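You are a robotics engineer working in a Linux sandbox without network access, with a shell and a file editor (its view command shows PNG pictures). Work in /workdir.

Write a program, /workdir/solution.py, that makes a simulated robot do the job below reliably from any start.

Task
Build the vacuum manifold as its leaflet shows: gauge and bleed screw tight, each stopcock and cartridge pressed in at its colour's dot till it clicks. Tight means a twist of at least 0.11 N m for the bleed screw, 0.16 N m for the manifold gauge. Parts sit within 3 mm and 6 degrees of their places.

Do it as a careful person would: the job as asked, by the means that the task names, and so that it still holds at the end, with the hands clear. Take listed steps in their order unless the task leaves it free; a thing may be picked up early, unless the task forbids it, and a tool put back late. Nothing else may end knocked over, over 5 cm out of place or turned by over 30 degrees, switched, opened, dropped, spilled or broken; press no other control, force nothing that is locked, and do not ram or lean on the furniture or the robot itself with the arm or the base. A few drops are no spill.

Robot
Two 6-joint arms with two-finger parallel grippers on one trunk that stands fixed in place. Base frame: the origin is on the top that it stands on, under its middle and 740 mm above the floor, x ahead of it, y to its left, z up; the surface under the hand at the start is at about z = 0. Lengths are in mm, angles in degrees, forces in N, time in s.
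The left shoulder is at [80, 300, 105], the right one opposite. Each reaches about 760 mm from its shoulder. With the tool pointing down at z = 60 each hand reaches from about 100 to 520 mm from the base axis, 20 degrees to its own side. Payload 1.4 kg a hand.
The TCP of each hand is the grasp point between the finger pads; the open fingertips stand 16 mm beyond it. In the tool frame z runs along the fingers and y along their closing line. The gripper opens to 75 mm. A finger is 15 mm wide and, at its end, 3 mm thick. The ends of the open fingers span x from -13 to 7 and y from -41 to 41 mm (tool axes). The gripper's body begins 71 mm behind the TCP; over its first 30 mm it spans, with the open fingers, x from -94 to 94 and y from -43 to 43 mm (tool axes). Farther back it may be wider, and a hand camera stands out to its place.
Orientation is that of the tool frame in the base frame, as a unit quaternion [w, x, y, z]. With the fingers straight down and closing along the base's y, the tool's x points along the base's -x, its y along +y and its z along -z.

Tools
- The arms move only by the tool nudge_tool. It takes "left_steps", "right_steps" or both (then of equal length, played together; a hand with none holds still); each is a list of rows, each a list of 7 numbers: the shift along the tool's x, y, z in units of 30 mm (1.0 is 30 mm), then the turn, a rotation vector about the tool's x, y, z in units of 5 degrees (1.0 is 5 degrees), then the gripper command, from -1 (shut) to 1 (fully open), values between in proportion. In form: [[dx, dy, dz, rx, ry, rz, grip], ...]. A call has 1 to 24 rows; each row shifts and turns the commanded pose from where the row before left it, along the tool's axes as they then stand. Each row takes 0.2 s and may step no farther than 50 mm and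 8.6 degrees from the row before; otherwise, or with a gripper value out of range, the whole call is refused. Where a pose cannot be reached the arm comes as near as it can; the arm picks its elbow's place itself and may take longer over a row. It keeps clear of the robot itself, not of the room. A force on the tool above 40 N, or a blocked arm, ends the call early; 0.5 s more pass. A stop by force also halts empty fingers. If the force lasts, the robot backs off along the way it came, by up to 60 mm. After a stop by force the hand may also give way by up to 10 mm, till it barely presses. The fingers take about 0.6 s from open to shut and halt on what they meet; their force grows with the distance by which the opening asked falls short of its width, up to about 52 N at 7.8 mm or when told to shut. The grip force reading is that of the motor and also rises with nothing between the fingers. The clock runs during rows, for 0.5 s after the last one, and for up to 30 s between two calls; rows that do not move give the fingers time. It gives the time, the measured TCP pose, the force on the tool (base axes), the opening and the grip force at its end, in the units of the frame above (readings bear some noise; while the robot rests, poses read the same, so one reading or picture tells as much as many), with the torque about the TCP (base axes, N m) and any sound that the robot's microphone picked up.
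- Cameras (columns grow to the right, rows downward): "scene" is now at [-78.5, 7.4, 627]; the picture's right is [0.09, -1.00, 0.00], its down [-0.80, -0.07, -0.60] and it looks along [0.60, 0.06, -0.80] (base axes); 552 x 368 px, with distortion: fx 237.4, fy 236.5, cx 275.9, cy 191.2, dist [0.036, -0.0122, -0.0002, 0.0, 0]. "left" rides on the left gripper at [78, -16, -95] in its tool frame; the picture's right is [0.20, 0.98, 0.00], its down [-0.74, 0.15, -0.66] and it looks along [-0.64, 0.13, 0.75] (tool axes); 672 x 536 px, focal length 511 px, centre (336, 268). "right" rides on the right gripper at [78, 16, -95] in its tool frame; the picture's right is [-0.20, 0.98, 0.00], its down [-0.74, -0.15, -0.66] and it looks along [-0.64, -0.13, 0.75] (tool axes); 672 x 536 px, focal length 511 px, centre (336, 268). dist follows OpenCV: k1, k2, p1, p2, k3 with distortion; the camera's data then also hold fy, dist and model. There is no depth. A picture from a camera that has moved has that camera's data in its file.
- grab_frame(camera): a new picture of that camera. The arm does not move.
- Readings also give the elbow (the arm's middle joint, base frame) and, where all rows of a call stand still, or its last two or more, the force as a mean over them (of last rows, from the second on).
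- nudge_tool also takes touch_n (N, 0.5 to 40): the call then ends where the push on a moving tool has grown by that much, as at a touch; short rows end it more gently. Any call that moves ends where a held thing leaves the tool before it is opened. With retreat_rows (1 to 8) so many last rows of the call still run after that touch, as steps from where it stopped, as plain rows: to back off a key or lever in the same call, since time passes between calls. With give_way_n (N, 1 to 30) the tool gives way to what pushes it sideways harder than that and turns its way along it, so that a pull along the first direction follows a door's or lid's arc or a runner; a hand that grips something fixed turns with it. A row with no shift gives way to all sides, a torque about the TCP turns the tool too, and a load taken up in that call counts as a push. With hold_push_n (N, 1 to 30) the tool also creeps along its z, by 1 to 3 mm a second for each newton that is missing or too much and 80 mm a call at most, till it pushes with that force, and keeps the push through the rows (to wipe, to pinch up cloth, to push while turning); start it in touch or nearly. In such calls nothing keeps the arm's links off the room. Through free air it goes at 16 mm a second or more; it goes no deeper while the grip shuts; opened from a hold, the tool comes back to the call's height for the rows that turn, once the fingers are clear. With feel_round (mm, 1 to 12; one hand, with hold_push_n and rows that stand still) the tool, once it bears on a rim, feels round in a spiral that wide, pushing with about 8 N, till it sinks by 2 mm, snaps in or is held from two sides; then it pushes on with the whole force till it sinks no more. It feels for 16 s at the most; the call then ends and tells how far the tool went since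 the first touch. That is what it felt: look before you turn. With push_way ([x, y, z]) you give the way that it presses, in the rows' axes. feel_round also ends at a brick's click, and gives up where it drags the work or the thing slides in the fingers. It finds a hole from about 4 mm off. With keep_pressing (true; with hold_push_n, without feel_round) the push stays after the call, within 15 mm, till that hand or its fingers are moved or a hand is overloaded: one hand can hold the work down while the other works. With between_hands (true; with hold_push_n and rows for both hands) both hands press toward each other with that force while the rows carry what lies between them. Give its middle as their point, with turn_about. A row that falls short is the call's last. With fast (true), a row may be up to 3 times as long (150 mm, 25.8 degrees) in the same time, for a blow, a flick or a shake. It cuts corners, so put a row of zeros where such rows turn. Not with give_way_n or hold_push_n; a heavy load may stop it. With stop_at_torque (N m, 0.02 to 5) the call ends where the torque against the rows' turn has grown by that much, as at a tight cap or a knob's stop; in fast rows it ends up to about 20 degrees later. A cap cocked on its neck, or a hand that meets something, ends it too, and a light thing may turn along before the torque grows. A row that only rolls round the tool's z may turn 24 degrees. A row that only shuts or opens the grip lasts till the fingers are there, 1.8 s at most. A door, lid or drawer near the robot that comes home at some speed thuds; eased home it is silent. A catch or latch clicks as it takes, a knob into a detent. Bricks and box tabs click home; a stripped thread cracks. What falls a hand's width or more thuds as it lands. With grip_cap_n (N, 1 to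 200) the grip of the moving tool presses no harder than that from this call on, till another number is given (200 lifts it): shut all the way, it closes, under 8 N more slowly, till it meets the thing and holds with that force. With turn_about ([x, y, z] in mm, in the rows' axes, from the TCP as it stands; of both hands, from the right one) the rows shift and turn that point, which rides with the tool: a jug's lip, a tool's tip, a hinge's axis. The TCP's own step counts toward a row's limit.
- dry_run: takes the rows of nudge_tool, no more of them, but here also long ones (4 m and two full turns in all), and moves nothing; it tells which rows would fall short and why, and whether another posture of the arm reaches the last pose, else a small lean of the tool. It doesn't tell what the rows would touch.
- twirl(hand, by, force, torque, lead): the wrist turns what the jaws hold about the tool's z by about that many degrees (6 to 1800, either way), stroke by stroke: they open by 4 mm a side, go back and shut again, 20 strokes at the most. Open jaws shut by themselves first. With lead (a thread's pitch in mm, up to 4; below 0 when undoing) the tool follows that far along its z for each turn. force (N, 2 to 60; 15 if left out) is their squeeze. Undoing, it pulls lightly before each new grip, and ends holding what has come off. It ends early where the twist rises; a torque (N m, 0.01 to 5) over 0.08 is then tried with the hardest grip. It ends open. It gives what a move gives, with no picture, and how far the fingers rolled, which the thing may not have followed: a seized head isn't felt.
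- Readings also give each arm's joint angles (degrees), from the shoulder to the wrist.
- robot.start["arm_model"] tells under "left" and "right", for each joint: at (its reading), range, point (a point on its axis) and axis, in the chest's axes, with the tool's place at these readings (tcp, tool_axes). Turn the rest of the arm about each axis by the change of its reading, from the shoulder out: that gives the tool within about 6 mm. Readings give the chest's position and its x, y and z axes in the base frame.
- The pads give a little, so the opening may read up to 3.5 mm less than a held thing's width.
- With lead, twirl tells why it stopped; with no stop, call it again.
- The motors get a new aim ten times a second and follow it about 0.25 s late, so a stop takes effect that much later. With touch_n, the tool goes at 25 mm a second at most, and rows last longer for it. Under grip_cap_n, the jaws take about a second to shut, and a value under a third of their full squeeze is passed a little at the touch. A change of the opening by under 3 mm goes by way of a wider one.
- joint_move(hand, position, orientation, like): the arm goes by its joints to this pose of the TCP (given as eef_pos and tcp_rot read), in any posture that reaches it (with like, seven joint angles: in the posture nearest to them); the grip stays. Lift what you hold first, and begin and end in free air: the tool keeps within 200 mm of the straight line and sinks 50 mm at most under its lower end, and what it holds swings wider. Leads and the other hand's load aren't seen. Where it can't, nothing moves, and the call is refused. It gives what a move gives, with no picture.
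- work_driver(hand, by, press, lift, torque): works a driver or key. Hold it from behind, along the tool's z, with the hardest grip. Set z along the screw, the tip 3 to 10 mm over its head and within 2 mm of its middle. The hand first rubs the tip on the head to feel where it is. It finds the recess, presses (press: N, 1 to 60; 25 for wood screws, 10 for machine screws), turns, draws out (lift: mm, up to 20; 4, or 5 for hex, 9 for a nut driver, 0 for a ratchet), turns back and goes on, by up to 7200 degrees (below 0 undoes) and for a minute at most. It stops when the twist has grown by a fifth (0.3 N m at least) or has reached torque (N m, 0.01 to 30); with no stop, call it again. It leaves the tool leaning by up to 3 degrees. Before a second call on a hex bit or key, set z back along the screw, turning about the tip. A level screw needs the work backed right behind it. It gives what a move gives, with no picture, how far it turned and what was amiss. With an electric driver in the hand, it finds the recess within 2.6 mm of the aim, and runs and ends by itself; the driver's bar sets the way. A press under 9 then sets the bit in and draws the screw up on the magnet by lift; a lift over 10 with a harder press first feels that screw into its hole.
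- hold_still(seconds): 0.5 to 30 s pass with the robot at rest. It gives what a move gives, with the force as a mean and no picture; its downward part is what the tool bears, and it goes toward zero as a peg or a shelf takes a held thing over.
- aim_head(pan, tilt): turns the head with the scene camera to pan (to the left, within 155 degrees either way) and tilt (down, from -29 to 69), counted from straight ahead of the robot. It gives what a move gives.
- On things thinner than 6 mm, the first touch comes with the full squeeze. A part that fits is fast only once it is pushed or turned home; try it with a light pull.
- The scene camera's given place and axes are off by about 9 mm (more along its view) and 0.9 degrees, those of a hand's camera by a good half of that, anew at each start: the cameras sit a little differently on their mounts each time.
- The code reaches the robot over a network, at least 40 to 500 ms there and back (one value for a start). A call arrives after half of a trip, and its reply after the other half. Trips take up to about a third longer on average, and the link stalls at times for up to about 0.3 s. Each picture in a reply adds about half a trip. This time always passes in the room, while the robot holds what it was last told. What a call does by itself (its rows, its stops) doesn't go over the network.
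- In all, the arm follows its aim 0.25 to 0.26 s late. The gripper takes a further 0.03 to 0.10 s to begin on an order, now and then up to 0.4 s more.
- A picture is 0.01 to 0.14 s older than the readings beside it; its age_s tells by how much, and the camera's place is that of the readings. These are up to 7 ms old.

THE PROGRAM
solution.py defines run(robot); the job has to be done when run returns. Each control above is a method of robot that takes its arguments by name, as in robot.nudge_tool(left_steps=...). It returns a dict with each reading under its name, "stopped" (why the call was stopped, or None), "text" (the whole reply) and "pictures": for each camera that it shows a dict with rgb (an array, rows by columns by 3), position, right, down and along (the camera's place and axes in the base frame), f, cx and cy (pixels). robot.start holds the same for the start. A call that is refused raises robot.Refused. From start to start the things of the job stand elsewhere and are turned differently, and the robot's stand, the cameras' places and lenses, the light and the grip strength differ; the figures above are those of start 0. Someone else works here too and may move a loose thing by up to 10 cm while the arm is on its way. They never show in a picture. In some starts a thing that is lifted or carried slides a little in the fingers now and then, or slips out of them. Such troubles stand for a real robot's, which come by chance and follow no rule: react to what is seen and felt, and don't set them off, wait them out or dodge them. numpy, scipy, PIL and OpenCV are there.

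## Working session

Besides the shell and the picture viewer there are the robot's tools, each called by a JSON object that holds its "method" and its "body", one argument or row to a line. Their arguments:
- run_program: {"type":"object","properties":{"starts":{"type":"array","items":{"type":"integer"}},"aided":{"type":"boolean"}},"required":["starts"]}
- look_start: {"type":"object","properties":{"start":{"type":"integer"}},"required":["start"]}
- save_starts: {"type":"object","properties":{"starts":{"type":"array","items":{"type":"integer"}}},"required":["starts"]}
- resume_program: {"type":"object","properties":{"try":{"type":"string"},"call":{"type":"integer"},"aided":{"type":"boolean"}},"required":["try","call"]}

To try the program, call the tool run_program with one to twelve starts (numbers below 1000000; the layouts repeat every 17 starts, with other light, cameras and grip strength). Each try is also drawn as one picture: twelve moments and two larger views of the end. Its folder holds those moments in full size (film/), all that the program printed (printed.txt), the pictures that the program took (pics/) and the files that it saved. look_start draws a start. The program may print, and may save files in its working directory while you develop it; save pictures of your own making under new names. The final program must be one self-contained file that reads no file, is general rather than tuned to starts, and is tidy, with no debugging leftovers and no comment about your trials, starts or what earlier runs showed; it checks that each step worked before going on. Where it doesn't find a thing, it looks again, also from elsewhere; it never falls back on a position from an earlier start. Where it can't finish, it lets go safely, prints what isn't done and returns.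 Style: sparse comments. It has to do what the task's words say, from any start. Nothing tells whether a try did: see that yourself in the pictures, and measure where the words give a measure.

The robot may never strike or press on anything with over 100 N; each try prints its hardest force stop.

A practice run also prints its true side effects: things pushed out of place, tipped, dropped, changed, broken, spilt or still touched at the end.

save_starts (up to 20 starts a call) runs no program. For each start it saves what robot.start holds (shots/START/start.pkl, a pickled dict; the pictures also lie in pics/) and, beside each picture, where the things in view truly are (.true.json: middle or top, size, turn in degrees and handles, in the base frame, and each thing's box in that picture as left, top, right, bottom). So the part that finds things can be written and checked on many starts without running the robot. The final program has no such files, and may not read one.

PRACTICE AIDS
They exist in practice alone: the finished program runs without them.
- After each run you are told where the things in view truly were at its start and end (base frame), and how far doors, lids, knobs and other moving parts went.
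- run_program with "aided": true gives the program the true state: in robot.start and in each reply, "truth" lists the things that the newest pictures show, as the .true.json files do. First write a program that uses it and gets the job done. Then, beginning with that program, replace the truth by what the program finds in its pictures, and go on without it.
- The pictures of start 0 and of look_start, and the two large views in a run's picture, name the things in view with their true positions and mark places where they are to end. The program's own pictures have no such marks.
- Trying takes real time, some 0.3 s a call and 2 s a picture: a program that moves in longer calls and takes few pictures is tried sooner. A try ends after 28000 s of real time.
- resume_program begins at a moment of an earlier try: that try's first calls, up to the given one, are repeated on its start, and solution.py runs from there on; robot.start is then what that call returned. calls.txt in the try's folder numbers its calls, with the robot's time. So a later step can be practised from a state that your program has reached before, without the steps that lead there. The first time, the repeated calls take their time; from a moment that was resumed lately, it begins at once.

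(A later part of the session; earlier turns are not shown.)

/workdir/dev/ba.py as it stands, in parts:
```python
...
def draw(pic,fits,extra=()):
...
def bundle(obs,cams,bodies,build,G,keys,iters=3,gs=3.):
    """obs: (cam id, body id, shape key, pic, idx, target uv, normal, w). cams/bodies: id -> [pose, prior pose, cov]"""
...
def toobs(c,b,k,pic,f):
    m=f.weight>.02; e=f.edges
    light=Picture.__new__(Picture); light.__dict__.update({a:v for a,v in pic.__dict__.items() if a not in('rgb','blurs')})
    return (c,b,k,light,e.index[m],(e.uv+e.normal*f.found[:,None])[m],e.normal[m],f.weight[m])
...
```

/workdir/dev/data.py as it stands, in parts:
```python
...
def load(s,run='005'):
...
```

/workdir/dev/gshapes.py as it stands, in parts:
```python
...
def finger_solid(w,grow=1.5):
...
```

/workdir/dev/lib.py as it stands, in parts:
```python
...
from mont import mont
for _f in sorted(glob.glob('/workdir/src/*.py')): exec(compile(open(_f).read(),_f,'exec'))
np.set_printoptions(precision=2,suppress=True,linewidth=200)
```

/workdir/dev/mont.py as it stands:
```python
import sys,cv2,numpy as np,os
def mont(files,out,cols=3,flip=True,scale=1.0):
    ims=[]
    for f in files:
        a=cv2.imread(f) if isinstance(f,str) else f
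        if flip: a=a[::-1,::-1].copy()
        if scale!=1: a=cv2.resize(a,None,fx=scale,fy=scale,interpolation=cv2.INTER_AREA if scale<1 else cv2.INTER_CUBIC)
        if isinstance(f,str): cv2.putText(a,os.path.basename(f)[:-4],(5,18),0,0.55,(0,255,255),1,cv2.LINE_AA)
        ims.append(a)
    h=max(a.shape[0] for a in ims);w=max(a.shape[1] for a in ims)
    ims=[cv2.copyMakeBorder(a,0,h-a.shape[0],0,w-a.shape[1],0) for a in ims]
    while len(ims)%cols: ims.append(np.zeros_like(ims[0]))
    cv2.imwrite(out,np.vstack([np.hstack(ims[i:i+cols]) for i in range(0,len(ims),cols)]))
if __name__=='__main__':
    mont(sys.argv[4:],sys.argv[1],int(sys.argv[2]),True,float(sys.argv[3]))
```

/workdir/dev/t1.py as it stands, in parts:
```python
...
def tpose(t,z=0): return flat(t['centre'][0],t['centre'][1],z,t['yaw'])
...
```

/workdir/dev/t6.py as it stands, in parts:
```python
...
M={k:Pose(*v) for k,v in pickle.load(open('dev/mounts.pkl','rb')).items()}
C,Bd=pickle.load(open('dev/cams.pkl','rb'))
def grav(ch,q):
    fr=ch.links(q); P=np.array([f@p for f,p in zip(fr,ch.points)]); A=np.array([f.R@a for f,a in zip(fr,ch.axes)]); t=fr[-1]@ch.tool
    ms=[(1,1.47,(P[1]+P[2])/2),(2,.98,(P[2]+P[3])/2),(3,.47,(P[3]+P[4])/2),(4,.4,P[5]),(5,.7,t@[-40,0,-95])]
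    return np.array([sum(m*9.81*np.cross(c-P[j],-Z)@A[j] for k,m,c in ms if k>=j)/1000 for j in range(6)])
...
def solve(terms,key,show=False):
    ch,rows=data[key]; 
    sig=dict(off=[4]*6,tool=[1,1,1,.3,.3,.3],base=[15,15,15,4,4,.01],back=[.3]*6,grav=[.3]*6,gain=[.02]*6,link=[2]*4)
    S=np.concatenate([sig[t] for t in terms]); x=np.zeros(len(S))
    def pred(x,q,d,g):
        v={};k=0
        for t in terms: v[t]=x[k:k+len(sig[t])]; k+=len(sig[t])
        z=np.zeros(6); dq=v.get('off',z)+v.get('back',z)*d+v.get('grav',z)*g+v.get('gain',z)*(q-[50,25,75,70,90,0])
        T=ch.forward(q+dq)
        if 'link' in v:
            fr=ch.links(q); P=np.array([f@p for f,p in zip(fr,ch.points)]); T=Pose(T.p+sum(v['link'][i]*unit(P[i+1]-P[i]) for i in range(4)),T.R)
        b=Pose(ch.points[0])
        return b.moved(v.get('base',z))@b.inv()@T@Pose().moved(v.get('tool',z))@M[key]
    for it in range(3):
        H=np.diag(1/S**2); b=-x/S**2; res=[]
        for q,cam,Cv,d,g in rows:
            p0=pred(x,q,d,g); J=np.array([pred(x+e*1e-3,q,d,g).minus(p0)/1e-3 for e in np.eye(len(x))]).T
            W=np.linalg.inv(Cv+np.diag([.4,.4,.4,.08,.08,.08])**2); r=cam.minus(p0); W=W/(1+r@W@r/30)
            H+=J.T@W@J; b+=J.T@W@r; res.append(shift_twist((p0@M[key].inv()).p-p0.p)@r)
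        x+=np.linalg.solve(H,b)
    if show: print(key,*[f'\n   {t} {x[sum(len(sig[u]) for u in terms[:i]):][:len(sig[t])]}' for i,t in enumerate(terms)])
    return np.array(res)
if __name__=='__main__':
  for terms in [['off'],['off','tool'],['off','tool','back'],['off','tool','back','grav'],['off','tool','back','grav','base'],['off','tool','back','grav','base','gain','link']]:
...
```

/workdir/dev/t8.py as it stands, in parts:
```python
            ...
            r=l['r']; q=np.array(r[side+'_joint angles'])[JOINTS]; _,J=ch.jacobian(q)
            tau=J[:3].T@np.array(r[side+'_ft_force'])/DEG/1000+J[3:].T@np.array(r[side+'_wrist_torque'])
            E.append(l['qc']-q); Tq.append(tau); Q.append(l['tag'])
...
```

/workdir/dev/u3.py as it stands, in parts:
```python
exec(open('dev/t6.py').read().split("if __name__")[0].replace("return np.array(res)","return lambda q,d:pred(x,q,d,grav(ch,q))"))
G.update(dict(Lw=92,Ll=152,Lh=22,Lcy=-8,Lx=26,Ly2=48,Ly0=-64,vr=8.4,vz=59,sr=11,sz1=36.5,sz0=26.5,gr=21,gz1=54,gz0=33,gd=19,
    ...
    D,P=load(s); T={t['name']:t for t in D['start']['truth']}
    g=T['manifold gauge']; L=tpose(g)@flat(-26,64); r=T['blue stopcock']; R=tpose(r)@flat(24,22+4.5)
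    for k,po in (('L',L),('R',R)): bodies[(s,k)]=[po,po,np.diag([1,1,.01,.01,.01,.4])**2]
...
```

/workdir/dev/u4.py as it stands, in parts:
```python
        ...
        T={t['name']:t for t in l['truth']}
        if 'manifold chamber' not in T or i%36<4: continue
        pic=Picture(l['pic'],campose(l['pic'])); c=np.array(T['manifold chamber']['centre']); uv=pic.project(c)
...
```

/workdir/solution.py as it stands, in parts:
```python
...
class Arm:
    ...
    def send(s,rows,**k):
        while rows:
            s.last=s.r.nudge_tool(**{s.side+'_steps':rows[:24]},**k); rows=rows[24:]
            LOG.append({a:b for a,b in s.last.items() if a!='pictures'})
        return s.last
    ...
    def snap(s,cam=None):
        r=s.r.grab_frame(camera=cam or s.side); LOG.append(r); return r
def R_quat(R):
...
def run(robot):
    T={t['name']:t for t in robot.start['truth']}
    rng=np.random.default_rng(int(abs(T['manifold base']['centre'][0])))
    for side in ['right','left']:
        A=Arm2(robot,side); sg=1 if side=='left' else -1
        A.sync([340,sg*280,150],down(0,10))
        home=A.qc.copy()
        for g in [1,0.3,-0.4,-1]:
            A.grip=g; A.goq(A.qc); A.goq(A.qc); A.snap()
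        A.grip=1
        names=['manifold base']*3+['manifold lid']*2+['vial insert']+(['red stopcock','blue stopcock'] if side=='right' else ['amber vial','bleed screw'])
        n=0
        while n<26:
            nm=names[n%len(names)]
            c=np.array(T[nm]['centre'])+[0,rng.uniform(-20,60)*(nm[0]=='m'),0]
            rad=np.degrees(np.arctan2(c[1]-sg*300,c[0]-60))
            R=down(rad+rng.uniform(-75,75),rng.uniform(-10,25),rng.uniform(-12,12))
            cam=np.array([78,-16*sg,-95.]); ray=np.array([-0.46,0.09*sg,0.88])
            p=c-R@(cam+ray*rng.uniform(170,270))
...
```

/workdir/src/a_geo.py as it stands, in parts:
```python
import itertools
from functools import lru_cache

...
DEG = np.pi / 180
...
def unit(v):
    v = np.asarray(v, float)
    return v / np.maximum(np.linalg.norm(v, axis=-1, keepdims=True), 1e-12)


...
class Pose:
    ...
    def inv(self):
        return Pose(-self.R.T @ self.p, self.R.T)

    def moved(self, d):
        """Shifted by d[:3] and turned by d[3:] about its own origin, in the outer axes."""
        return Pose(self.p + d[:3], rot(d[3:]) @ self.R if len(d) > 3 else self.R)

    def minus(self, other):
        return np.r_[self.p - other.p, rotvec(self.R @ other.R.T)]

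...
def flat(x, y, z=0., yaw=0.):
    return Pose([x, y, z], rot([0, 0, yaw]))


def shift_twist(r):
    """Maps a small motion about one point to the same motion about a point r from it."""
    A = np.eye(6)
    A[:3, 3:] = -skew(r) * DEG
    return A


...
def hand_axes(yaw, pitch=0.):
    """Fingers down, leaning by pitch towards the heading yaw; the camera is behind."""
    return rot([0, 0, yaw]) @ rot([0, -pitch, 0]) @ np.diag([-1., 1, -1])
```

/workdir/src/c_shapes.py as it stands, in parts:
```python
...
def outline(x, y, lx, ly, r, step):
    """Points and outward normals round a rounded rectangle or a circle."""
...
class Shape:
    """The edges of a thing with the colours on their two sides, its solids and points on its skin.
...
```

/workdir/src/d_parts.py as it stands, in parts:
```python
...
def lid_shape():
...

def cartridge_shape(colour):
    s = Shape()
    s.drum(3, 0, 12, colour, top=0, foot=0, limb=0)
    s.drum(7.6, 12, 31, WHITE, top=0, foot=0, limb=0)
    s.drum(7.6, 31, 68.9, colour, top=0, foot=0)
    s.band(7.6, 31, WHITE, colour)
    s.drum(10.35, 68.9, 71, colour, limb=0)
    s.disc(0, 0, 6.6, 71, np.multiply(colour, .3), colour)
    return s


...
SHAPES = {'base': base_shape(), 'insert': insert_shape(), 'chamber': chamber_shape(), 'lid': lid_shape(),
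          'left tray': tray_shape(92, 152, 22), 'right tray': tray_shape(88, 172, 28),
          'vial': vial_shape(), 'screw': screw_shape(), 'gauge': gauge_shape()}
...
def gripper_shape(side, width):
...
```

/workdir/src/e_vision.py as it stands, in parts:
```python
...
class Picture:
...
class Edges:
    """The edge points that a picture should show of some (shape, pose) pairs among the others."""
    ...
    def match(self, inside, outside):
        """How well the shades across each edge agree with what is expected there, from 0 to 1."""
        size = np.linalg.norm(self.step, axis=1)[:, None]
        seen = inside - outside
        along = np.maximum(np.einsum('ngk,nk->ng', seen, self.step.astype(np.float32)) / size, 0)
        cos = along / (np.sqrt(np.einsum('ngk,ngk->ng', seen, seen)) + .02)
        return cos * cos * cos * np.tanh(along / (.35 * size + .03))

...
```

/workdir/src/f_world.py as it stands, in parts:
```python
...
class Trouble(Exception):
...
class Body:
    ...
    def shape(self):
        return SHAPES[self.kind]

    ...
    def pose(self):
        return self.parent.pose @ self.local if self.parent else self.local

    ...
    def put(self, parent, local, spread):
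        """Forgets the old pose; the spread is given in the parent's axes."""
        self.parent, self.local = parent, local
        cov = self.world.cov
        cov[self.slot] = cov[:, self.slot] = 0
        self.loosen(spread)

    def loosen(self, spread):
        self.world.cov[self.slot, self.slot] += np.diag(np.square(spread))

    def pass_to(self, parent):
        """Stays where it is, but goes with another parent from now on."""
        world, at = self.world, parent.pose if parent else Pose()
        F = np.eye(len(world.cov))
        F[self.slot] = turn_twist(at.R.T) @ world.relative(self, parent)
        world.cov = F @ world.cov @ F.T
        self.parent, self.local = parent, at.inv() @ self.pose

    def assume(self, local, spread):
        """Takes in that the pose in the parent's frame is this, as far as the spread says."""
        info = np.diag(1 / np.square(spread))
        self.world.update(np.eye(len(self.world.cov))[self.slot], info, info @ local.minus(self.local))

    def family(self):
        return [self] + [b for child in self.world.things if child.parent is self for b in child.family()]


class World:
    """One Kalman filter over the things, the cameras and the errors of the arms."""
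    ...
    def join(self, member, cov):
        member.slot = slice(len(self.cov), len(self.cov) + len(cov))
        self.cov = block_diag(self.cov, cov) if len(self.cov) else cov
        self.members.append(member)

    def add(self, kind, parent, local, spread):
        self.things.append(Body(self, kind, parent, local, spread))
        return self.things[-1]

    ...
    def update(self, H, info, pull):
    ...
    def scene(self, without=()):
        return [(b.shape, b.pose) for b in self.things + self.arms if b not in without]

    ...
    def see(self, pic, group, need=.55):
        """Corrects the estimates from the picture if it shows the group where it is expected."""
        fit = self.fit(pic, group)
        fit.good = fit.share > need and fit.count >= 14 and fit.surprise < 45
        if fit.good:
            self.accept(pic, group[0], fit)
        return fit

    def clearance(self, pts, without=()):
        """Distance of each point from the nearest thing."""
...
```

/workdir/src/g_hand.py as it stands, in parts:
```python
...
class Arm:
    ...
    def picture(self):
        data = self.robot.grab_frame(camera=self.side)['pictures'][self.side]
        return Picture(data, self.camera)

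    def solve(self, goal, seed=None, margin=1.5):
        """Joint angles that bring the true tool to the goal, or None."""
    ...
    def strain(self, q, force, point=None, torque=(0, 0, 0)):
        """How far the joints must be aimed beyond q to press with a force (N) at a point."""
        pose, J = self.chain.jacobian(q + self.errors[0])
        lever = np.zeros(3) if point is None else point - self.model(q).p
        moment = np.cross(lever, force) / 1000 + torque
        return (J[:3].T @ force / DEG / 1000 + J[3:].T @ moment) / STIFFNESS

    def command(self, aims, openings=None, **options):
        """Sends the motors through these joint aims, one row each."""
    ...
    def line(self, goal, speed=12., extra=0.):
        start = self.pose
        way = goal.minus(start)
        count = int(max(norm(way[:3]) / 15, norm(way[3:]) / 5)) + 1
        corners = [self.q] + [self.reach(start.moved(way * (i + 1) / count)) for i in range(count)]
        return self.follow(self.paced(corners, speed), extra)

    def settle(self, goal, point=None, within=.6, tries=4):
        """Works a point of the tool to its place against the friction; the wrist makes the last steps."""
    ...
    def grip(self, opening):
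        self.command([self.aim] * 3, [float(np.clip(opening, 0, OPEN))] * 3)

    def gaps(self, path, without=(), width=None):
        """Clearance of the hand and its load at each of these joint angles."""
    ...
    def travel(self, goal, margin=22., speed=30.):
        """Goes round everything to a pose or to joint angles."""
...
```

```bash
cd /workdir && python - <<'E'
s=open('/workdir/src/f_world.py').read()
s=s.replace('''    def loosen(self, spread):
        self.world.cov[self.slot, self.slot] += np.diag(np.square(spread))
''','''    def loosen(self, spread, height=0.):
        """Allows for a further motion about the point at this height on the thing's axis."""
        A = shift_twist(-height * self.local.R[:, 2])
        self.world.cov[self.slot, self.slot] += A @ np.diag(np.square(spread)) @ A.T
''')
a=s.index('    def assume(self'); b=s.index('    def family')
s=s[:a]+'''    def pinch(self, height, round_):
        """Takes in that the thing lies square between the pads of its parent, held at this height."""
        axis, across = self.local.R[:, 2], self.local.R[:, 1]
        H, miss = np.zeros((6, 6)), np.zeros(6)
        H[0], miss[0] = shift_twist(height * axis)[1] / .2, -(self.local @ (Z * height))[1] / .2
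        for row, v in enumerate([axis] if round_ else [axis, np.cross(across, axis)], 1):
            H[row, 3:], miss[row] = np.cross(v, Y) / .4, -v[1] / DEG / .4
        self.world.update(np.eye(len(self.world.cov))[self.slot], H.T @ H, H.T @ miss)

'''+s[b:]
open('/workdir/src/f_world.py','w').write(s)
E
cat > src/j_job.py <<'E'


# ---------------------------------------------------------------- the job

Hold = namedtuple('Hold', 'width height spare squeeze round pitches')
HOLDS = {'insert': Hold(32, 17.5, 18, 8, False, (0, 8)),
         'vial': Hold(16.7, 41, 14, 4.5, True, (0, 8, 16)),
         'chamber': Hold(58, 65, 17, 58, False, (20, 25, 30, 35, 40)),
         'lid': Hold(58, 18, 17, 58, False, (0, 8, 16, 24)),
         'screw': Hold(22, 21.5, 16, 22, True, (0, 10, 20, 30, 36)),
         'gauge': Hold(42, 33, 16, 42, True, (0, 10, 20, 30, 36)),
         'stopcock': Hold(13, 39, 14, 13, True, (0, 10, 20, 28, 35)),
         'cartridge': Hold(15.2, 50, 18, 15, True, (10, 20, 28, 35, 42))}
PAD = np.array([-3., 0, 8])
LYING = [8, 8, .05, .05, .05, 2]
MAJOR = ('base', 'insert', 'chamber', 'lid', 'left tray', 'right tray')


def sort_of(body):
    return body.kind.split()[-1]


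def grasp_pose(hold, heading, pitch, along=0.):
    """The tool in the frame of the part that it holds."""
    R = hand_axes(heading, pitch)
    return Pose(np.array([along, 0, hold.height]) - R @ PAD, R)


def raised(pose, height):
    return pose.moved(Z * height)


class Job:
    def __init__(self, robot):
        self.robot, self.world = robot, World()
        self.left, self.right = (Arm(robot, self.world, side) for side in ('left', 'right'))
        self.named = {}

    def stock(self, kind, pose):
        body = self.named[kind] = self.world.add(kind, None, pose, LYING)
        for i, (part, at) in enumerate(STOCK.get(kind, ())):
            play = .6 if part == 'vial' else .3
            thing = self.world.add(part, body, Pose(at), [play, play, .1, .5, .5, 3 if 'stopcock' in part else .01])
            thing.name = f'vial {i + 1}' if part == 'vial' else part
            self.named[thing.name] = thing

    def glance(self, arm, *focus):
        """Takes a picture and corrects all that it shows; gives the fits by thing."""
        pic, world = arm.picture(), self.world
        groups = []
        for body in world.things:
            if body.kind in MAJOR and body is not arm.held:
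                group = [body]
                for member in group:
                    group += [b for b in world.things if b.parent is member and b.kind not in MAJOR and b not in focus]
                count = Edges(pic, [(b.shape, b.pose) for b in group], world.scene(group)).n
                if count > (12 if body in focus else 50):
                    groups.append((count, group))
        fits = {group[0]: world.see(pic, group) for _, group in sorted(groups, key=lambda g: -g[0])}
        for body in focus:
            if body not in fits:
                fits[body] = world.see(pic, [body])
        return fits

    def view(self, arm, point, turn=0., distance=215.):
        """Joint angles from which the hand camera sees the point."""
        way = point - arm.chain.points[0]
        heading = np.arctan2(way[1], way[0]) / DEG + turn
        for pitch, back, swing in itertools.product((5, 15, 25, -8), (0, 25, 50), (0, -25, 25)):
            R = hand_axes(heading + swing, pitch)
            goal = Pose(point - R @ (arm.camera.local.p + unit([-.5, .1 * arm.sign, .86]) * (distance + back)), R)
            q = arm.solve(goal)
            if q is not None and arm.gaps([q])[0] > 35:
                return q

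    def park(self, arm):
        arm.travel(Pose([300, 300 * arm.sign, 175], hand_axes(0, 12)))

    def calibrate(self):
        for arm in self.world.arms:
            self.world.see(Picture(self.robot.start['pictures'][arm.side], arm.camera), [arm])
        for arm in (self.right, self.left):
            self.glance(arm)
            tray = arm.side + ' tray'
            for kind, turn in ((tray, 0), ('lid', 20), ('base', -25), ('insert', 30), (tray, -50)):
                q = self.view(arm, self.named[kind].pose.p + Z * 20, turn * arm.sign)
                if q is not None:
                    arm.travel(q, 35)
                    self.glance(arm)
            self.park(arm)

    def stance(self, arm, part, tool, lift, without):
        """What speaks against working with the tool at this pose and above it."""
        q = arm.solve(tool, margin=3)
        high = None if q is None else arm.solve(raised(tool, lift), q, 2.5)
        if high is None:
            return np.inf
        hold = HOLDS[sort_of(part)]
        skin = gripper_shape(arm.side, round(min(hold.width + hold.spare, OPEN))).skin
        skin = np.vstack([raised(tool, h) @ skin[skin[:, 2] < (20 if h else 0)] for h in (0, 12, 30)])
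        gap = self.world.clearance(skin, [*self.world.arms, *without]).min()
        return (np.inf if gap < 1 else 60 / min(gap, 14)) + abs(q[5]) / 20 + abs(q[4] - 90) / 10

    def plan(self, arms, part, seat, lifts):
        """The arm, its grasp and the part's pose in its seat, for which all is within reach and clear."""
        hold, best = HOLDS[sort_of(part)], (np.inf,)
        free = hold.round and sort_of(part) != 'stopcock'
        headings = range(0, 360, 15) if hold.round else (0, 180)
        for arm, pitch, along in itertools.product(arms, hold.pitches, (0,) if hold.round else (0, 25, 45)):
            extra = pitch / 3 + along / 4
            if extra > best[0]:
                continue
            grasps = [grasp_pose(hold, h, pitch, -along * np.cos(h * DEG)) for h in headings]
            picks = np.array([self.stance(arm, part, part.pose @ g, lifts[0], [part]) for g in grasps])
            puts = np.array([self.stance(arm, part, seat @ g, lifts[1], [part]) if free or cost < np.inf else np.inf
                             for g, cost in zip(grasps, picks)])
            i, j = (picks.argmin(), puts.argmin()) if free else ((picks + puts).argmin(),) * 2
            if picks[i] + puts[j] + extra < best[0]:
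                best = picks[i] + puts[j] + extra, arm, grasps[i], headings[j] - headings[i], pitch, headings[i], along
        if best[0] == np.inf:
            raise Trouble(f'no grasp for the {part.name}')
        print('plan', part.name, best[1].side, 'cost %.0f' % best[0], best[3:])
        return best[1:4]

    def pick(self, arm, part, grasp, lift):
        hold = HOLDS[sort_of(part)]
        self.park_other(arm)
        arm.opening = min(hold.width + hold.spare, OPEN)
        arm.travel(raised(part.pose @ grasp, lift + 10))
        self.glance(arm, part)
        arm.line(raised(part.pose @ grasp, 18))
        arm.settle(raised(part.pose @ grasp, 18), PAD, 1.2)
        self.glance(arm, part)
        arm.line(part.pose @ grasp, 8)
        arm.settle(part.pose @ grasp, PAD, 1.)
        self.glance(arm, part)
        print('  before grip', (arm.pose.inv() @ part.pose).inv().minus(grasp))
        arm.grip(hold.width - hold.squeeze)
        print('  grip', arm.width, arm.reply[arm.side + '_gripper_force'])
        part.pass_to(arm)
        part.loosen([.4, 1.5, .3, 2, 1, .01 if hold.round else 2], hold.height)
        part.pinch(hold.height, hold.round)
        arm.held = part
        arm.line(raised(arm.pose, lift), 8)
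        before = part.local
        self.glance(arm, part)
        print('  in hand', part.local.inv().minus(grasp), 'seen change', part.local.minus(before), arm.width)

    def park_other(self, arm):
        other = self.right if arm is self.left else self.left
        if other.pose.p[1] * other.sign < 270 or other.pose.p[2] < 150:
            self.park(other)

    def carry(self, arm, part, parent, local, depth):
        def goal(height):
            return raised(parent.pose @ local, height) @ part.local.inv()
        arm.travel(goal(depth + 20))
        self.glance(arm, part)
        arm.line(goal(depth + 4))
        arm.settle(goal(depth + 4), part.local.p, 1.2)
        self.glance(arm, part)
        arm.settle(goal(depth + 3), part.local.p, .5)
        self.tell('hover', arm, part, parent, local)
        return goal

    def tell(self, what, arm, part, parent, local):
        words = [w for w in ('click', 'thud', 'crack') if w in arm.heard]
        print(' ', what, (parent.pose.inv() @ part.pose).minus(local), 'F', arm.reply[arm.side + '_ft_force'], arm.width, words or '')

    def lower(self, arm, part, parent, local, depth, goal, force=4.):
        for height in sorted({max(depth - 5, 0), 0}, reverse=True):
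            arm.line(goal(height), 4)
            self.tell('down to %g' % height, arm, part, parent, local)
        arm.command([arm.aim + arm.strain(arm.q, -Z * force, part.pose.p) * k for k in (.3, .6, 1, 1)])
        self.tell('pressed', arm, part, parent, local)

    def release(self, arm, part, parent, local, lift=35):
        hold = HOLDS[sort_of(part)]
        arm.command([arm.q + (arm.aim - arm.q) * .5, arm.q])
        arm.lag = np.zeros(6)
        arm.grip(hold.width + hold.spare)
        arm.held = None
        part.put(parent, local, [.6, .6, .3, .5, .5, .3])
        part.loosen([0, 0, 2, 1, 1, 0])
        arm.line(raised(arm.pose, lift), 10)
        self.glance(arm, part)
        print('  left at', part.local.minus(local))

    def install(self, name, arms, parent, local, depth, lift, force=4.):
        part, parent = self.named[name], self.named[parent]
        arm, grasp, turn = self.plan(arms, part, parent.pose @ local, (lift + 12, depth + 22))
        self.pick(arm, part, grasp, lift)
        local = local @ flat(0, 0, 0, turn)
        goal = self.carry(arm, part, parent, local, depth)
        self.lower(arm, part, parent, local, depth, goal, force)
        self.release(arm, part, parent, local, min(35, depth + 20))

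    def steps(self):
        both, left, right = [self.left, self.right], [self.left], [self.right]
        yield 'calibrate', self.calibrate
        yield 'insert', lambda: self.install('insert', both, 'base', flat(POCKET, 0, 11), 7, 25)
        for i, x in enumerate(WELLS[::-1]):
            yield f'vial {i + 1}', lambda: self.install(f'vial {i + 1}', left, 'insert', flat(x, 0, 4), 14, 28)
        yield 'chamber', lambda: self.install('chamber', both, 'base', flat(0, 0, 11), 7, 18)
        yield 'lid', lambda: self.install('lid', both, 'chamber', flat(0, 0, 67), 7, 25)
E
sed -i 's/^from functools import lru_cache/from collections import namedtuple\nfrom functools import lru_cache/' src/a_geo.py
cat > dev/harness.py <<'E'


import pickle, time, sys, io, traceback, re
np.set_printoptions(precision=1,suppress=True,linewidth=200)
class Rob:
    def __init__(s,robot): s.r=robot; s.start=robot.start; s.Refused=robot.Refused; s.n=0; s.log=[]; s.truth={}
    def __getattr__(s,name):
        def call(**k):
            try: r=getattr(s.r,name)(**k)
            except s.Refused as e:
                print('REFUSED',name,str(e)[:200]); raise
            s.n+=1
            for t in r.get('truth') or []: s.truth[t['name']]=t
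            s.log.append((s.n,name,k,{a:b for a,b in r.items() if a not in('pictures',)}))
            for l in r['text'].split('\n'):
                if name!='grab_frame' and not re.match(r'(t:|left_|right_|chest|head pan|truth|(left|right) joints allow)',l): print('   [%d %s] %s'%(s.n,name,l[:260]))
            return r
        return call
class Pk(pickle.Pickler):
    def persistent_id(s,o): return 'robot' if isinstance(o,Rob) else None
def unpickle(f,rob):
    class U(pickle.Unpickler):
        def persistent_load(s,i): return rob
        def find_class(s,m,n): return globals()[n] if n in globals() and not m.startswith(('numpy','builtins')) else super().find_class(m,n)
    return U(f).load()
def dump(o,f):
    import types
    m=sys.modules.setdefault(Job.__module__,types.ModuleType(Job.__module__))
    for k,v in list(globals().items()):
        if isinstance(v,type): setattr(m,k,v)
    Pk(f).dump(o)
DBG=dict(pic=None,fits=[],n=0,rob=None)
def flush():
    pic=DBG['pic']
    if pic is None: return
    k=2; a=cv2.resize(pic.rgb.astype(np.uint8)[:,:,::-1],None,fx=k,fy=k,interpolation=cv2.INTER_CUBIC)
    txt=[]
    for g,f in DBG['fits']:
        e=f.edges; ok=getattr(f,'seen',None)
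        if ok is None or len(ok)!=e.n: ok=np.zeros(e.n,bool)
        for uv,o in zip(e.uv,ok): cv2.circle(a,tuple(((uv+.5)*k*4-2).astype(int)),6,((0,255,0) if getattr(f,'good',1) else (255,255,0)) if o else (0,0,255),-1,cv2.LINE_AA,2)
        txt.append('%s %.2f n%d s%.0f%s'%(g,f.share,f.count,f.surprise,'' if getattr(f,'good',1) else ' BAD'))
    if pic.rgb.shape[1]>600: a=a[::-1,::-1].copy()
    for i,t in enumerate(['call %d'%DBG['n']]+txt): cv2.putText(a,t,(8,30+30*i),0,.9,(0,255,255),2,cv2.LINE_AA)
    cv2.imwrite('d%04d.jpg'%DBG['n'],a,[1,80])
    bad=[t for t in txt if 'BAD' in t]
    if bad and VERBOSE: print('   pic',DBG['n'],'; '.join(bad))
    DBG['pic']=None
_fit=World.fit
def fit_(s,pic,group,*a,**k):
    if pic is not DBG['pic']:
        flush(); DBG.update(pic=pic,fits=[],n=DBG['rob'].n)
        if SAVE:
            with open('w%04d.pkl'%DBG['n'],'wb') as f: dump((s,{**vars(pic),'rgb':cv2.imencode('.png',pic.rgb.astype(np.uint8))[1],'blurs':{}}),f)
    f=_fit(s,pic,group,*a,**k); DBG['fits'].append((getattr(group[0],'name','fingers'),f)); return f
World.fit=fit_
_glance=Job.glance
def glance_(s,*a,**k):
    r=_glance(s,*a,**k); flush(); return r
Job.glance=glance_
def truth_stock(job,start):
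    T={t['name']:t for t in start['truth']}; rng=np.random.default_rng(1)
    tp=lambda t:flat(t['centre'][0],t['centre'][1],0,t['yaw'])
    P={'base':tp(T['manifold base']),'insert':tp(T['vial insert']),'chamber':tp(T['manifold chamber']),'lid':tp(T['manifold lid']),
       'left tray':tp(T['manifold gauge'])@flat(-26,56),'right tray':tp(T['blue stopcock'])@flat(24,26.5)}
    for k,p in P.items(): job.stock(k,p.moved(rng.normal(size=6)*[2,2,0,0,0,.5]))
def run(robot):
    rob=DBG['rob']=Rob(robot); t0=time.time(); skip=None
    if RESUME:
        job,skip,rob.n=unpickle(open(RESUME,'rb'),rob)
    else:
        job=Job(rob); truth_stock(job,robot.start)
    try:
        for name,step in job.steps():
            if skip and name!=skip: continue
            skip=None
            with open('ck_%s.pkl'%name.replace(' ','_'),'wb') as f: dump((job,name,rob.n),f)
            print('==',name,'call',rob.n,'%.0fs'%(time.time()-t0))
            if name==UNTIL: break
            step()
    except Exception: print(traceback.format_exc()[-900:])
    flush(); pickle.dump(rob.log,open('log.pkl','wb'))
E
cat > dev/build.py <<'E'
import sys,glob,os
o=dict(RESUME=None,UNTIL=None,VERBOSE=1,SAVE=1,X=None)
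o.update(a.split('=') for a in sys.argv[1:])
s=''.join(open(f).read() for f in sorted(glob.glob('/workdir/src/*.py')))
if o['RESUME']:
    r,c=o['RESUME'].split(':'); o['RESUME']=glob.glob(f'/workdir/runs/{r}*/ck_{c}.pkl')[0]
    for l in open(os.path.dirname(o['RESUME'])+'/printed.txt'):
        if l.startswith('== '+c.replace('_',' ')): print(l)
s+='\n\n'+''.join(f'{k}={(int(v) if str(v).isdigit() else v)!r}\n' for k,v in o.items() if k!='X')+open('/workdir/dev/harness.py').read()
if o['X']: s+='\n'+open('/workdir/dev/'+o['X']).read()
open('/workdir/solution.py','w').write(s); compile(s,'s','exec')
E
python dev/build.py
```

```text
(no output)
```

{"method": "run_program", "body": {
  "starts": [0],
  "aided": true
}}

```text
start 0: the program ran to its end; ended at 408 s after 236 calls; force stops 0; side effects: none; picture: runs/006_start0/film.png
truly, at the start (base frame, mm): manifold base middle [305.0, -50.0, 9.0], turned -85.0 degrees; vial insert middle [210.0, -82.0, 9.0], turned -96.0 degrees; amber vial middle [286.0, 241.0, 32.0], turned -87.0 degrees; amber vial middle [289.0, 189.0, 32.0], turned -87.0 degrees; amber vial middle [334.0, 244.0, 32.0], turned -87.0 degrees; amber vial middle [336.0, 192.0, 32.0], turned -87.0 degrees; manifold chamber middle [515.0, 83.0, 37.0], turned -86.0 degrees; manifold lid middle [428.0, 7.0, 9.0], turned -89.0 degrees; bleed screw middle [222.0, 238.0, 26.0], turned -87.0 degrees; manifold gauge middle [225.0, 186.0, 33.0], turned -87.0 degrees; red stopcock middle [375.0, -288.0, 31.0], turned -114.0 degrees; yellow stopcock middle [295.0, -251.0, 31.0], turned -114.0 degrees; green stopcock middle [415.0, -306.0, 31.0], turned -114.0 degrees; blue stopcock middle [335.0, -270.0, 31.0], turned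 -114.0 degrees; red cartridge middle [319.0, -315.0, 40.0], turned -114.0 degrees; yellow cartridge middle [399.0, -351.0, 40.0], turned -114.0 degrees
truly, at the end (base frame, mm): manifold base middle [305.0, -50.0, 9.0], turned -85.0 degrees; vial insert middle [301.0, -5.0, 20.0], turned -85.0 degrees; amber vial middle [305.0, -58.0, 39.0], turned -130.0 degrees; amber vial middle [299.0, 13.0, 39.0], turned -166.0 degrees; manifold chamber middle [305.0, -46.0, 52.0], turned -85.0 degrees; manifold lid middle [306.0, -52.0, 94.0], turned -85.0 degrees; bleed screw middle [222.0, 238.0, 26.0], turned -87.0 degrees; manifold gauge middle [225.0, 186.0, 34.0], turned -87.0 degrees; red stopcock middle [375.0, -288.0, 31.0], turned -114.0 degrees; yellow stopcock middle [295.0, -251.0, 31.0], turned -114.0 degrees; green stopcock middle [415.0, -306.0, 31.0], turned -114.0 degrees; blue stopcock middle [335.0, -270.0, 31.0], turned -114.0 degrees; red cartridge middle [319.0, -315.0, 40.0], turned -114.0 degrees; yellow cartridge middle [399.0, -351.0, 40.0], turned -114.0 degrees; green cartridge middle [279.0, -297.0, 40.0], turned -114.0 degrees; blue cartridge middle [359.0, -333.0, 40.0], turned -114.0 degrees
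 16.8 
  pressed [ 0.4 -0.1  7.3  0.2 -0.4  0. ] F [-2.2, 0.3, 11.1] 16.8 
   pic 144 insert 0.40 n57 s48 BAD; vial 3 0.04 n2 s2 BAD
  left at [0. 0. 0. 0. 0. 0.]
== vial 4 call 144 373s
plan vial 4 left cost 12 (-75, 0, 75, 0)
   pic 147 chamber 0.49 n51 s5 BAD
   pic 150 chamber 0.44 n31 s9 BAD
   pic 152 chamber 0.42 n25 s19 BAD
  before grip [ 0.3 -0.8 -0.1 -0.1  0.3 -0.2]
  grip 16.5 25.9
   pic 155 vial 4 0.48 n27 s3 BAD
  in hand [-0.2 -0.8 -0.3 -0.1  0.  -0.2] seen change [ 0.  0.  0.  0.  0. -0.] 16.5
   pic 158 insert 0.35 n26 s6 BAD; vial 4 0.21 n14 s5 BAD
   pic 162 insert 0.28 n18 s7 BAD; vial 4 0.14 n8 s7 BAD
  hover [ 0.7  0.2 15.7  0.1  0.1 -0.2] F [0.6, 0.4, -0.1] 16.5 
  down to 9 [ 0.3 -0.   8.8 -0.1  0.2  0. ] F [0.0, 0.7, -0.1] 16.5 
  down to 0 [-0.4 -0.2  0.1 -0.3  0.2  0. ] F [0.0, -0.1, 0.2] 16.5 
  pressed [-1.  -0.8 -7.3 -0.6  0.4  0. ] F [0.2, -0.2, 3.2] 16.5 
   pic 173 insert 0.27 n47 s29 BAD; vial 4 0.13 n6 s8 BAD
  left at [0. 0. 0. 0. 0. 0.]
== chamber call 173 450s
plan chamber left cost 33 (0, 25, 0, 0)
   pic 176 chamber 0.45 n108 s18 BAD
   pic 180 chamber 0.36 n91 s11 BAD
   pic 183 chamber 0.31 n85 s13 BAD
  before grip [ 0.8 -1.1 -2.1 -0.2  0.1 -0.1]
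  grip 57.8 52.3
   pic 186 chamber 0.35 n95 s4 BAD
  in hand [ 0.2 -0.1 -1.7 -0.   0.3  0. ] seen change [ 0.1  0.  -0.3 -0.   0.   0. ] 57.8
   pic 189 base 0.22 n31 s4 BAD; insert 0.12 n16 s12 BAD; lid 0.48 n20 s2 BAD; chamber 0.32 n79 s5 BAD
   pic 193 base 0.26 n35 s58 BAD; insert 0.13 n15 s15 BAD; lid 0.46 n18 s2 BAD; chamber 0.23 n54 s4 BAD
  hover [-0.2 -0.8  9.5 -0.2  0.  -0.1] F [0.0, -1.9, -3.5] 57.8 
  down to 2 [-3.5 -1.7  4.7 -0.4  0.5 -0.1] F [-0.5, 1.6, 4.0] 57.8 
  down to 0 [-3.1 -1.9  4.2 -0.3  0.5 -0.2] F [-0.7, 2.6, 3.7] 57.8 
  pressed [-4.5 -2.3  1.2 -0.3  0.7 -0.1] F [-0.6, 0.8, 8.2] 57.7 
   pic 204 chamber 0.43 n100 s13 BAD; base 0.34 n52 s3 BAD; insert 0.12 n14 s11 BAD
  left at [0. 0. 0. 0. 0. 0.]
== lid call 204 548s
plan lid left cost 17 (0, 8, 0, 0)
  before grip [-0.5 -0.5 -0.3 -0.2  0.1 -0. ]
  grip 57.7 51.4
  in hand [-0.6  0.1 -1.3 -0.1  0.1  0. ] seen change [-0.1 -0.1 -0.1 -0.1 -0.   0.1] 57.7
   pic 225 lid 0.65 n89 s66 BAD
  hover [ 0.8  0.2 10.   0.1 -0.3 -0.1] F [-0.8, 2.3, -0.9] 57.7 
  down to 2 [ 1.4  0.9  7.4  0.4 -0.8  0.2] F [0.5, -1.1, 3.5] 57.7 
  down to 0 [ 1.4  0.9  6.3  0.4 -0.8  0.2] F [-1.0, -0.8, 6.3] 57.7 
  pressed [ 1.4  0.6  5.5  0.4 -0.9  0.2] F [-1.8, 3.2, 6.8] 57.7 
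  left at [ 0.9  0.1  3.8  0.2 -3.5  0. ]
```

```bash
cd /workdir && head -75 runs/006_start0/printed.txt | cut -c1-220
```

```text
== calibrate call 0 0s
   pic 25 chamber 0.40 n101 s32 BAD
== insert call 36 85s
plan insert left cost 12 (0, 0, 0, 0)
  before grip [ 1.5 -0.5 -0.6 -0.  -0.1 -0.1]
  grip 31.0 51.5
  in hand [ 1.1 -0.1 -0.4  0.1 -0.3 -0. ] seen change [ 0.7 -0.  -0.2  0.1  0.3  0. ] 31.0
  hover [0.4 0.3 9.2 0.1 0.1 0. ] F [1.6, -0.2, -0.6] 31.0 
  down to 2 [ 1.6 -0.6  6.5 -0.  -0.1 -0.1] F [0.3, -1.1, 7.1] 31.0 
  down to 0 [ 0.8  0.2  6.5  0.1 -0.1 -0.1] F [0.5, -2.2, 6.3] 31.0 
  pressed [ 1.1  0.   5.8  0.  -0.2 -0.1] F [1.9, -1.8, 10.7] 31.0 
  left at [ 0.6 -0.8  5.8 -0.6 -1.8  0.1]
== vial 1 call 66 152s
plan vial 1 left cost 12 (-45, 8, 75, 0)
  before grip [ 0.1 -0.6 -0.9 -0.5  0.1  0. ]
  grip 16.4 25.2
   pic 76 vial 1 0.51 n28 s2 BAD
  in hand [-0.2 -0.7 -1.6 -0.4  0.1  0. ] seen change [-0.  0.  0. -0. -0. -0.] 16.4
   pic 79 vial 1 0.36 n23 s4 BAD
   pic 82 vial 1 0.27 n15 s7 BAD
  hover [ 1.1 -0.9 17.5 -0.2 -0.2  0. ] F [0.3, -0.3, -0.1] 16.4 
  down to 9 [-0.2  0.  10.2  0.  -0.1  0.2] F [0.9, -1.5, 1.1] 16.4 
  down to 0 [-0.6  0.1 -1.  -0.   0.2  0.1] F [0.2, -0.7, 0.4] 16.4 
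  pressed [-2.9 -0.7 -9.6 -0.4  1.  -0. ] F [0.7, -0.5, 0.3] 16.4 
   pic 93 insert 0.19 n11 s36 BAD; vial 1 0.41 n19 s33 BAD
  left at [0. 0. 0. 0. 0. 0.]
== vial 2 call 93 236s
plan vial 2 left cost 12 (-90, 0, 90, 0)
  before grip [ 1.  -0.5 -0.1 -0.2 -0.2 -0.1]
  grip 16.7 30.8
  in hand [ 0.2 -0.5 -0.1 -1.5 -0.2 -0.2] seen change [-1.4  0.4 -0.3 -0.2 -1.5 -0. ] 16.7
   pic 107 insert 0.48 n29 s33 BAD; vial 2 0.25 n16 s14 BAD
   pic 112 insert 0.37 n26 s30 BAD; vial 2 0.16 n8 s6 BAD
  hover [ 0.6 -0.1 16.5 -0.2  0.2  0.1] F [-0.5, -0.3, 0.6] 16.7 
  down to 9 [-1.6 -0.1  7.2 -0.2  0.5  0.1] F [1.1, -2.0, 0.7] 16.7 
  down to 0 [-0.1  0.2  0.2 -0.1  0.2  0.1] F [0.5, -0.6, -0.2] 16.7 
  pressed [ 0.1  0.4 -6.7 -0.   0.1  0.1] F [0.1, -0.6, 1.0] 16.7 
   pic 120 insert 0.32 n38 s38 BAD; vial 2 0.04 n2 s3 BAD
  left at [0. 0. 0. 0. 0. 0.]
== vial 3 call 120 305s
plan vial 3 left cost 12 (-75, 0, 75, 0)
  before grip [-0.2 -0.2 -0.1  0.   0.3  0.1]
  grip 16.8 26.2
   pic 130 vial 3 0.41 n23 s5 BAD
  in hand [-0.1 -0.5 -0.6 -0.2  0.1  0.1] seen change [ 0.  0. -0.  0.  0.  0.] 16.8
   pic 133 insert 0.53 n36 s18 BAD; vial 3 0.26 n18 s18 BAD
   pic 136 insert 0.43 n39 s8 BAD; vial 3 0.21 n11 s11 BAD
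  hover [ 1.  -0.3 16.7  0.1  0.  -0.1] F [1.2, -0.6, -0.6] 16.8 
  down to 9 [ 0.8 -0.4  9.7 -0.  -0.1  0.1] F [-0.7, -0.1, -0.1] 16.8 
  down to 0 [ 0.8  0.3  8.4  0.  -0.1  0. ] F [1.1, -1.6, 7.8] 16.8 
  pressed [ 0.4 -0.1  7.3  0.2 -0.4  0. ] F [-2.2, 0.3, 11.1] 16.8 
   pic 144 insert 0.40 n57 s48 BAD; vial 3 0.04 n2 s2 BAD
  left at [0. 0. 0. 0. 0. 0.]
== vial 4 call 144 373s
plan vial 4 left cost 12 (-75, 0, 75, 0)
   pic 147 chamber 0.49 n51 s5 BAD
   pic 150 chamber 0.44 n31 s9 BAD
   pic 152 chamber 0.42 n25 s19 BAD
  before grip [ 0.3 -0.8 -0.1 -0.1  0.3 -0.2]
  grip 16.5 25.9
   pic 155 vial 4 0.48 n27 s3 BAD
  in hand [-0.2 -0.8 -0.3 -0.1  0.  -0.2] seen change [ 0.  0.  0.  0.  0. -0.] 16.5
   pic 158 insert 0.35 n26 s6 BAD; vial 4 0.21 n14 s5 BAD
   pic 162 insert 0.28 n18 s7 BAD; vial 4 0.14 n8 s7 BAD
  hover [ 0.7  0.2 15.7  0.1  0.1 -0.2] F [0.6, 0.4, -0.1] 16.5 
  down to 9 [ 0.3 -0.   8.8 -0.1  0.2  0. ] F [0.0, 0.7, -0.1] 16.5 
  down to 0 [-0.4 -0.2  0.1 -0.3  0.2  0. ] F [0.0, -0.1, 0.2] 16.5 
  pressed [-1.  -0.8 -7.3 -0.6  0.4  0. ] F [0.2, -0.2, 3.2] 16.5 
   pic 173 insert 0.27 n47 s29 BAD; vial 4 0.13 n6 s8 BAD
  left at [0. 0. 0. 0. 0. 0.]
== chamber call 173 450s
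plan chamber left cost 33 (0, 25, 0, 0)
   pic 176 chamber 0.45 n108 s18 BAD
   pic 180 chamber 0.36 n91 s11 BAD
   pic 183 chamber 0.31 n85 s13 BAD
```

```bash
cd /workdir && cat > dev/d.py <<'E'
import sys,glob; sys.path.insert(0,'/workdir/dev')
from mont import *
r=glob.glob(f'/workdir/runs/{sys.argv[1]}*')[0]; n=len(sys.argv)-2
mont([cv2.imread(f'{r}/d{int(i):04d}.jpg') for i in sys.argv[2:]],'/workdir/v/a.png',min(n,3) if n!=4 else 2,False,{1:.7,2:.55,4:.5}.get(n,.4))
E
python dev/d.py 006 155 162 173 183 193 225
```

```text
(no output)
```

View /workdir/v/a.png

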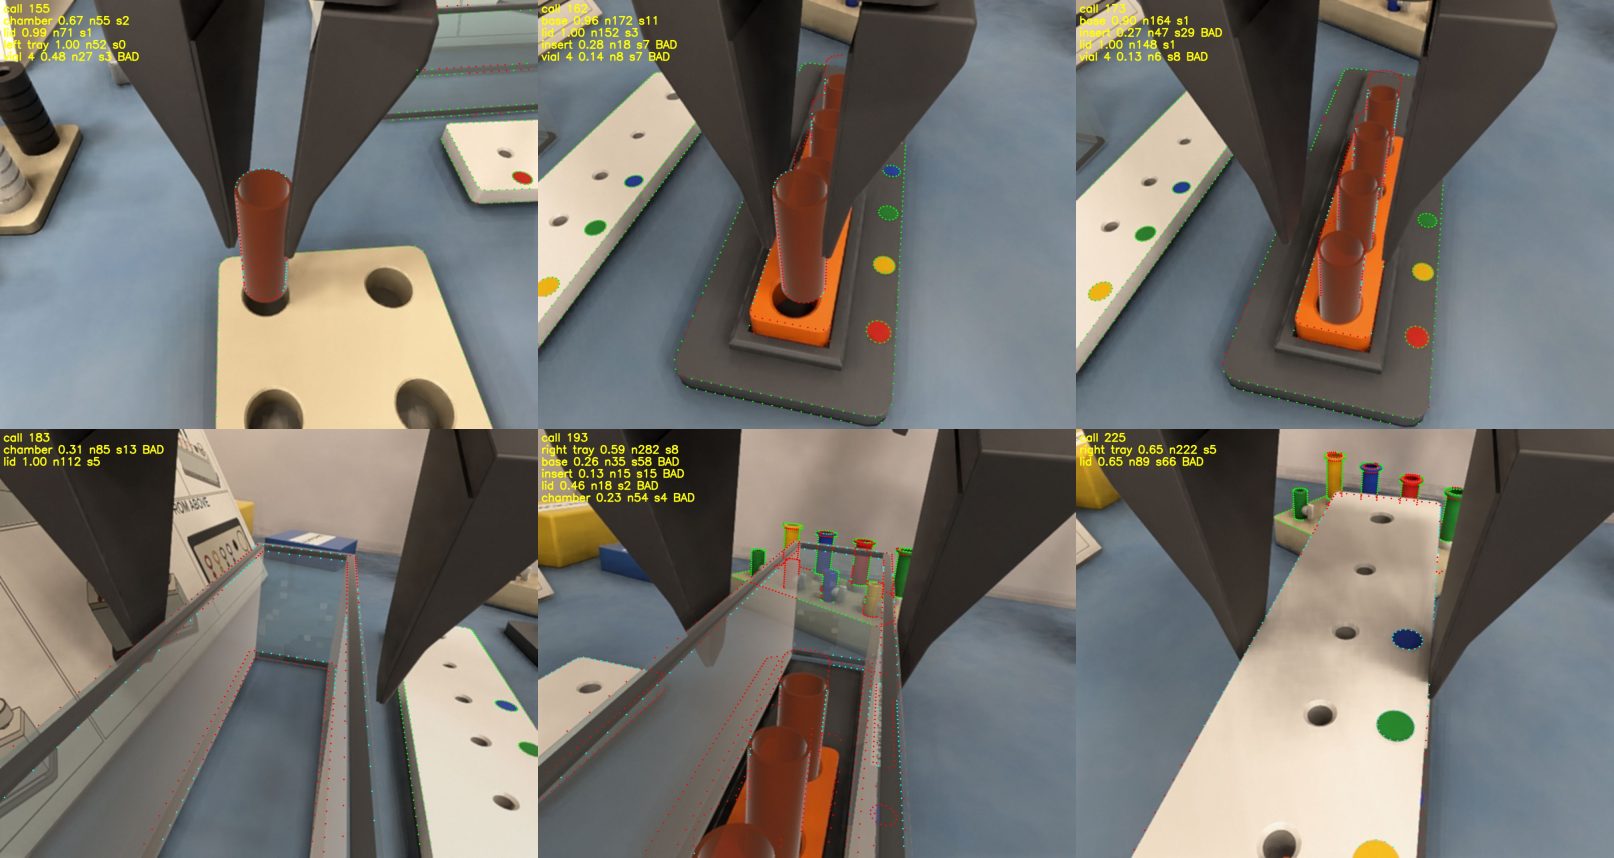

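```bash
cd /workdir && cat > dev/u7.py <<'E'
exec(open('dev/t6.py').read().split("if __name__")[0].replace("return np.array(res)","return lambda q,d:pred(x,q,d,grav(ch,q))"))
G.update(dict(bo_x=250,bo_y=58,bi_x=242,bi_y=50,b0=0,b1=3,to_x=250,to_y=58,ti_x=242,ti_y=50,t0=71,t1=74))
def cham(g):
    s=Shape()
    for k in 'bt':
        for io,sign in (('o',1),('i',-1)):
            pts,out=outline(0,0,250,58,0,6); pts=pts*[g[k+io+'_x']/250,g[k+io+'_y']/58,1]
            for z,face in ((g[k+'0'],-Z),(g[k+'1'],Z)): s.add(s.RIM,pts+Z*z,face,out*sign,(72,76,78),(115,135,148))
    return s
rng=np.random.default_rng(0); FS=finger_solid(75); cams={};bodies={};pics=[]; LS=lid_shape(G)
for s in [0,3,7,10]:
    D,P=load(s)
    for i,l in enumerate(P):
        T={t['name']:t for t in l['truth']}
        if (s,i) not in C or 'manifold chamber' not in T: continue
        po=tpose(T['manifold chamber']); key=(s,tuple(po.p)); cam=Pose(*C[(s,i)][:2]); pic=Picture(l['pic'],cam)
        sc=[(FS,cam@M[(s,l['side'])].inv()),(LS,Pose(*Bd[(s,'manifold lid')]))]
        if Edges(pic,cham(G),po,sc).n>120:
            bodies[key]=[po,po,np.diag([.4,.4,.01,.01,.01,.3])**2]; pics.append((s,i,key,pic,sc)); cams[(s,i)]=[cam,cam,np.linalg.inv(C[(s,i)][2]+np.eye(6))]
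print(len(pics))
keys='bo_x bo_y bi_x bi_y b0 b1 to_x to_y ti_x ti_y t0 t1'.split()
for rnd in range(3):
    obs=[];ims=[];S=cham(G);sh=[]
    for s,i,key,pic,sc in pics:
        pic.pose=cams[(s,i)][0]
        f=fit(pic,S,bodies[key][0],np.diag([1,1,1,.2,.2,.3])**2/(1+rnd*3),sc,rng)
        if f is None: continue
        sh.append(f.share); obs.append(toobs((s,i),key,0,pic,f))
        if (s,i) in((3,7),(7,7),(0,9),(3,9)): ims.append(draw(pic,[f])[500:1000,200:1150])
    bundle(obs,cams,bodies,lambda k,g:cham(g),G,keys); print(np.percentile(sh,[10,50,90]))
mont(ims,'v/a.png',2,True,.9)
E
time python dev/u7.py
```

```text
115
rms 0.29973714231004384 {'bo_x': '247.49(0.07)', 'bo_y': '55.74(0.06)', 'bi_x': '241.65(0.09)', 'bi_y': '50.00(0.06)', 'b0': '0.73(0.04)', 'b1': '2.99(0.03)', 'to_x': '247.33(0.10)', 'to_y': '55.28(0.07)', 'ti_x': '242.07(0.09)', 'ti_y': '50.29(0.06)', 't0': '70.62(0.02)', 't1': '73.08(0.02)'}
[0.39 0.7  0.91]
rms 0.23998476031162652 {'bo_x': '247.45(0.07)', 'bo_y': '55.58(0.05)', 'bi_x': '242.00(0.07)', 'bi_y': '50.13(0.05)', 'b0': '0.68(0.03)', 'b1': '3.02(0.03)', 'to_x': '247.33(0.08)', 'to_y': '55.27(0.05)', 'ti_x': '242.22(0.08)', 'ti_y': '50.28(0.05)', 't0': '70.62(0.02)', 't1': '73.00(0.02)'}
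[0.78 0.92 0.96]
rms 0.24047046853043094 {'bo_x': '247.46(0.07)', 'bo_y': '55.58(0.05)', 'bi_x': '242.03(0.07)', 'bi_y': '50.13(0.05)', 'b0': '0.68(0.03)', 'b1': '3.02(0.03)', 'to_x': '247.33(0.08)', 'to_y': '55.27(0.05)', 'ti_x': '242.22(0.08)', 'ti_y': '50.28(0.05)', 't0': '70.62(0.02)', 't1': '73.00(0.02)'}
[0.79 0.91 0.96]
real	0m30.431s
user	0m30.860s
sys	0m1.772s
```

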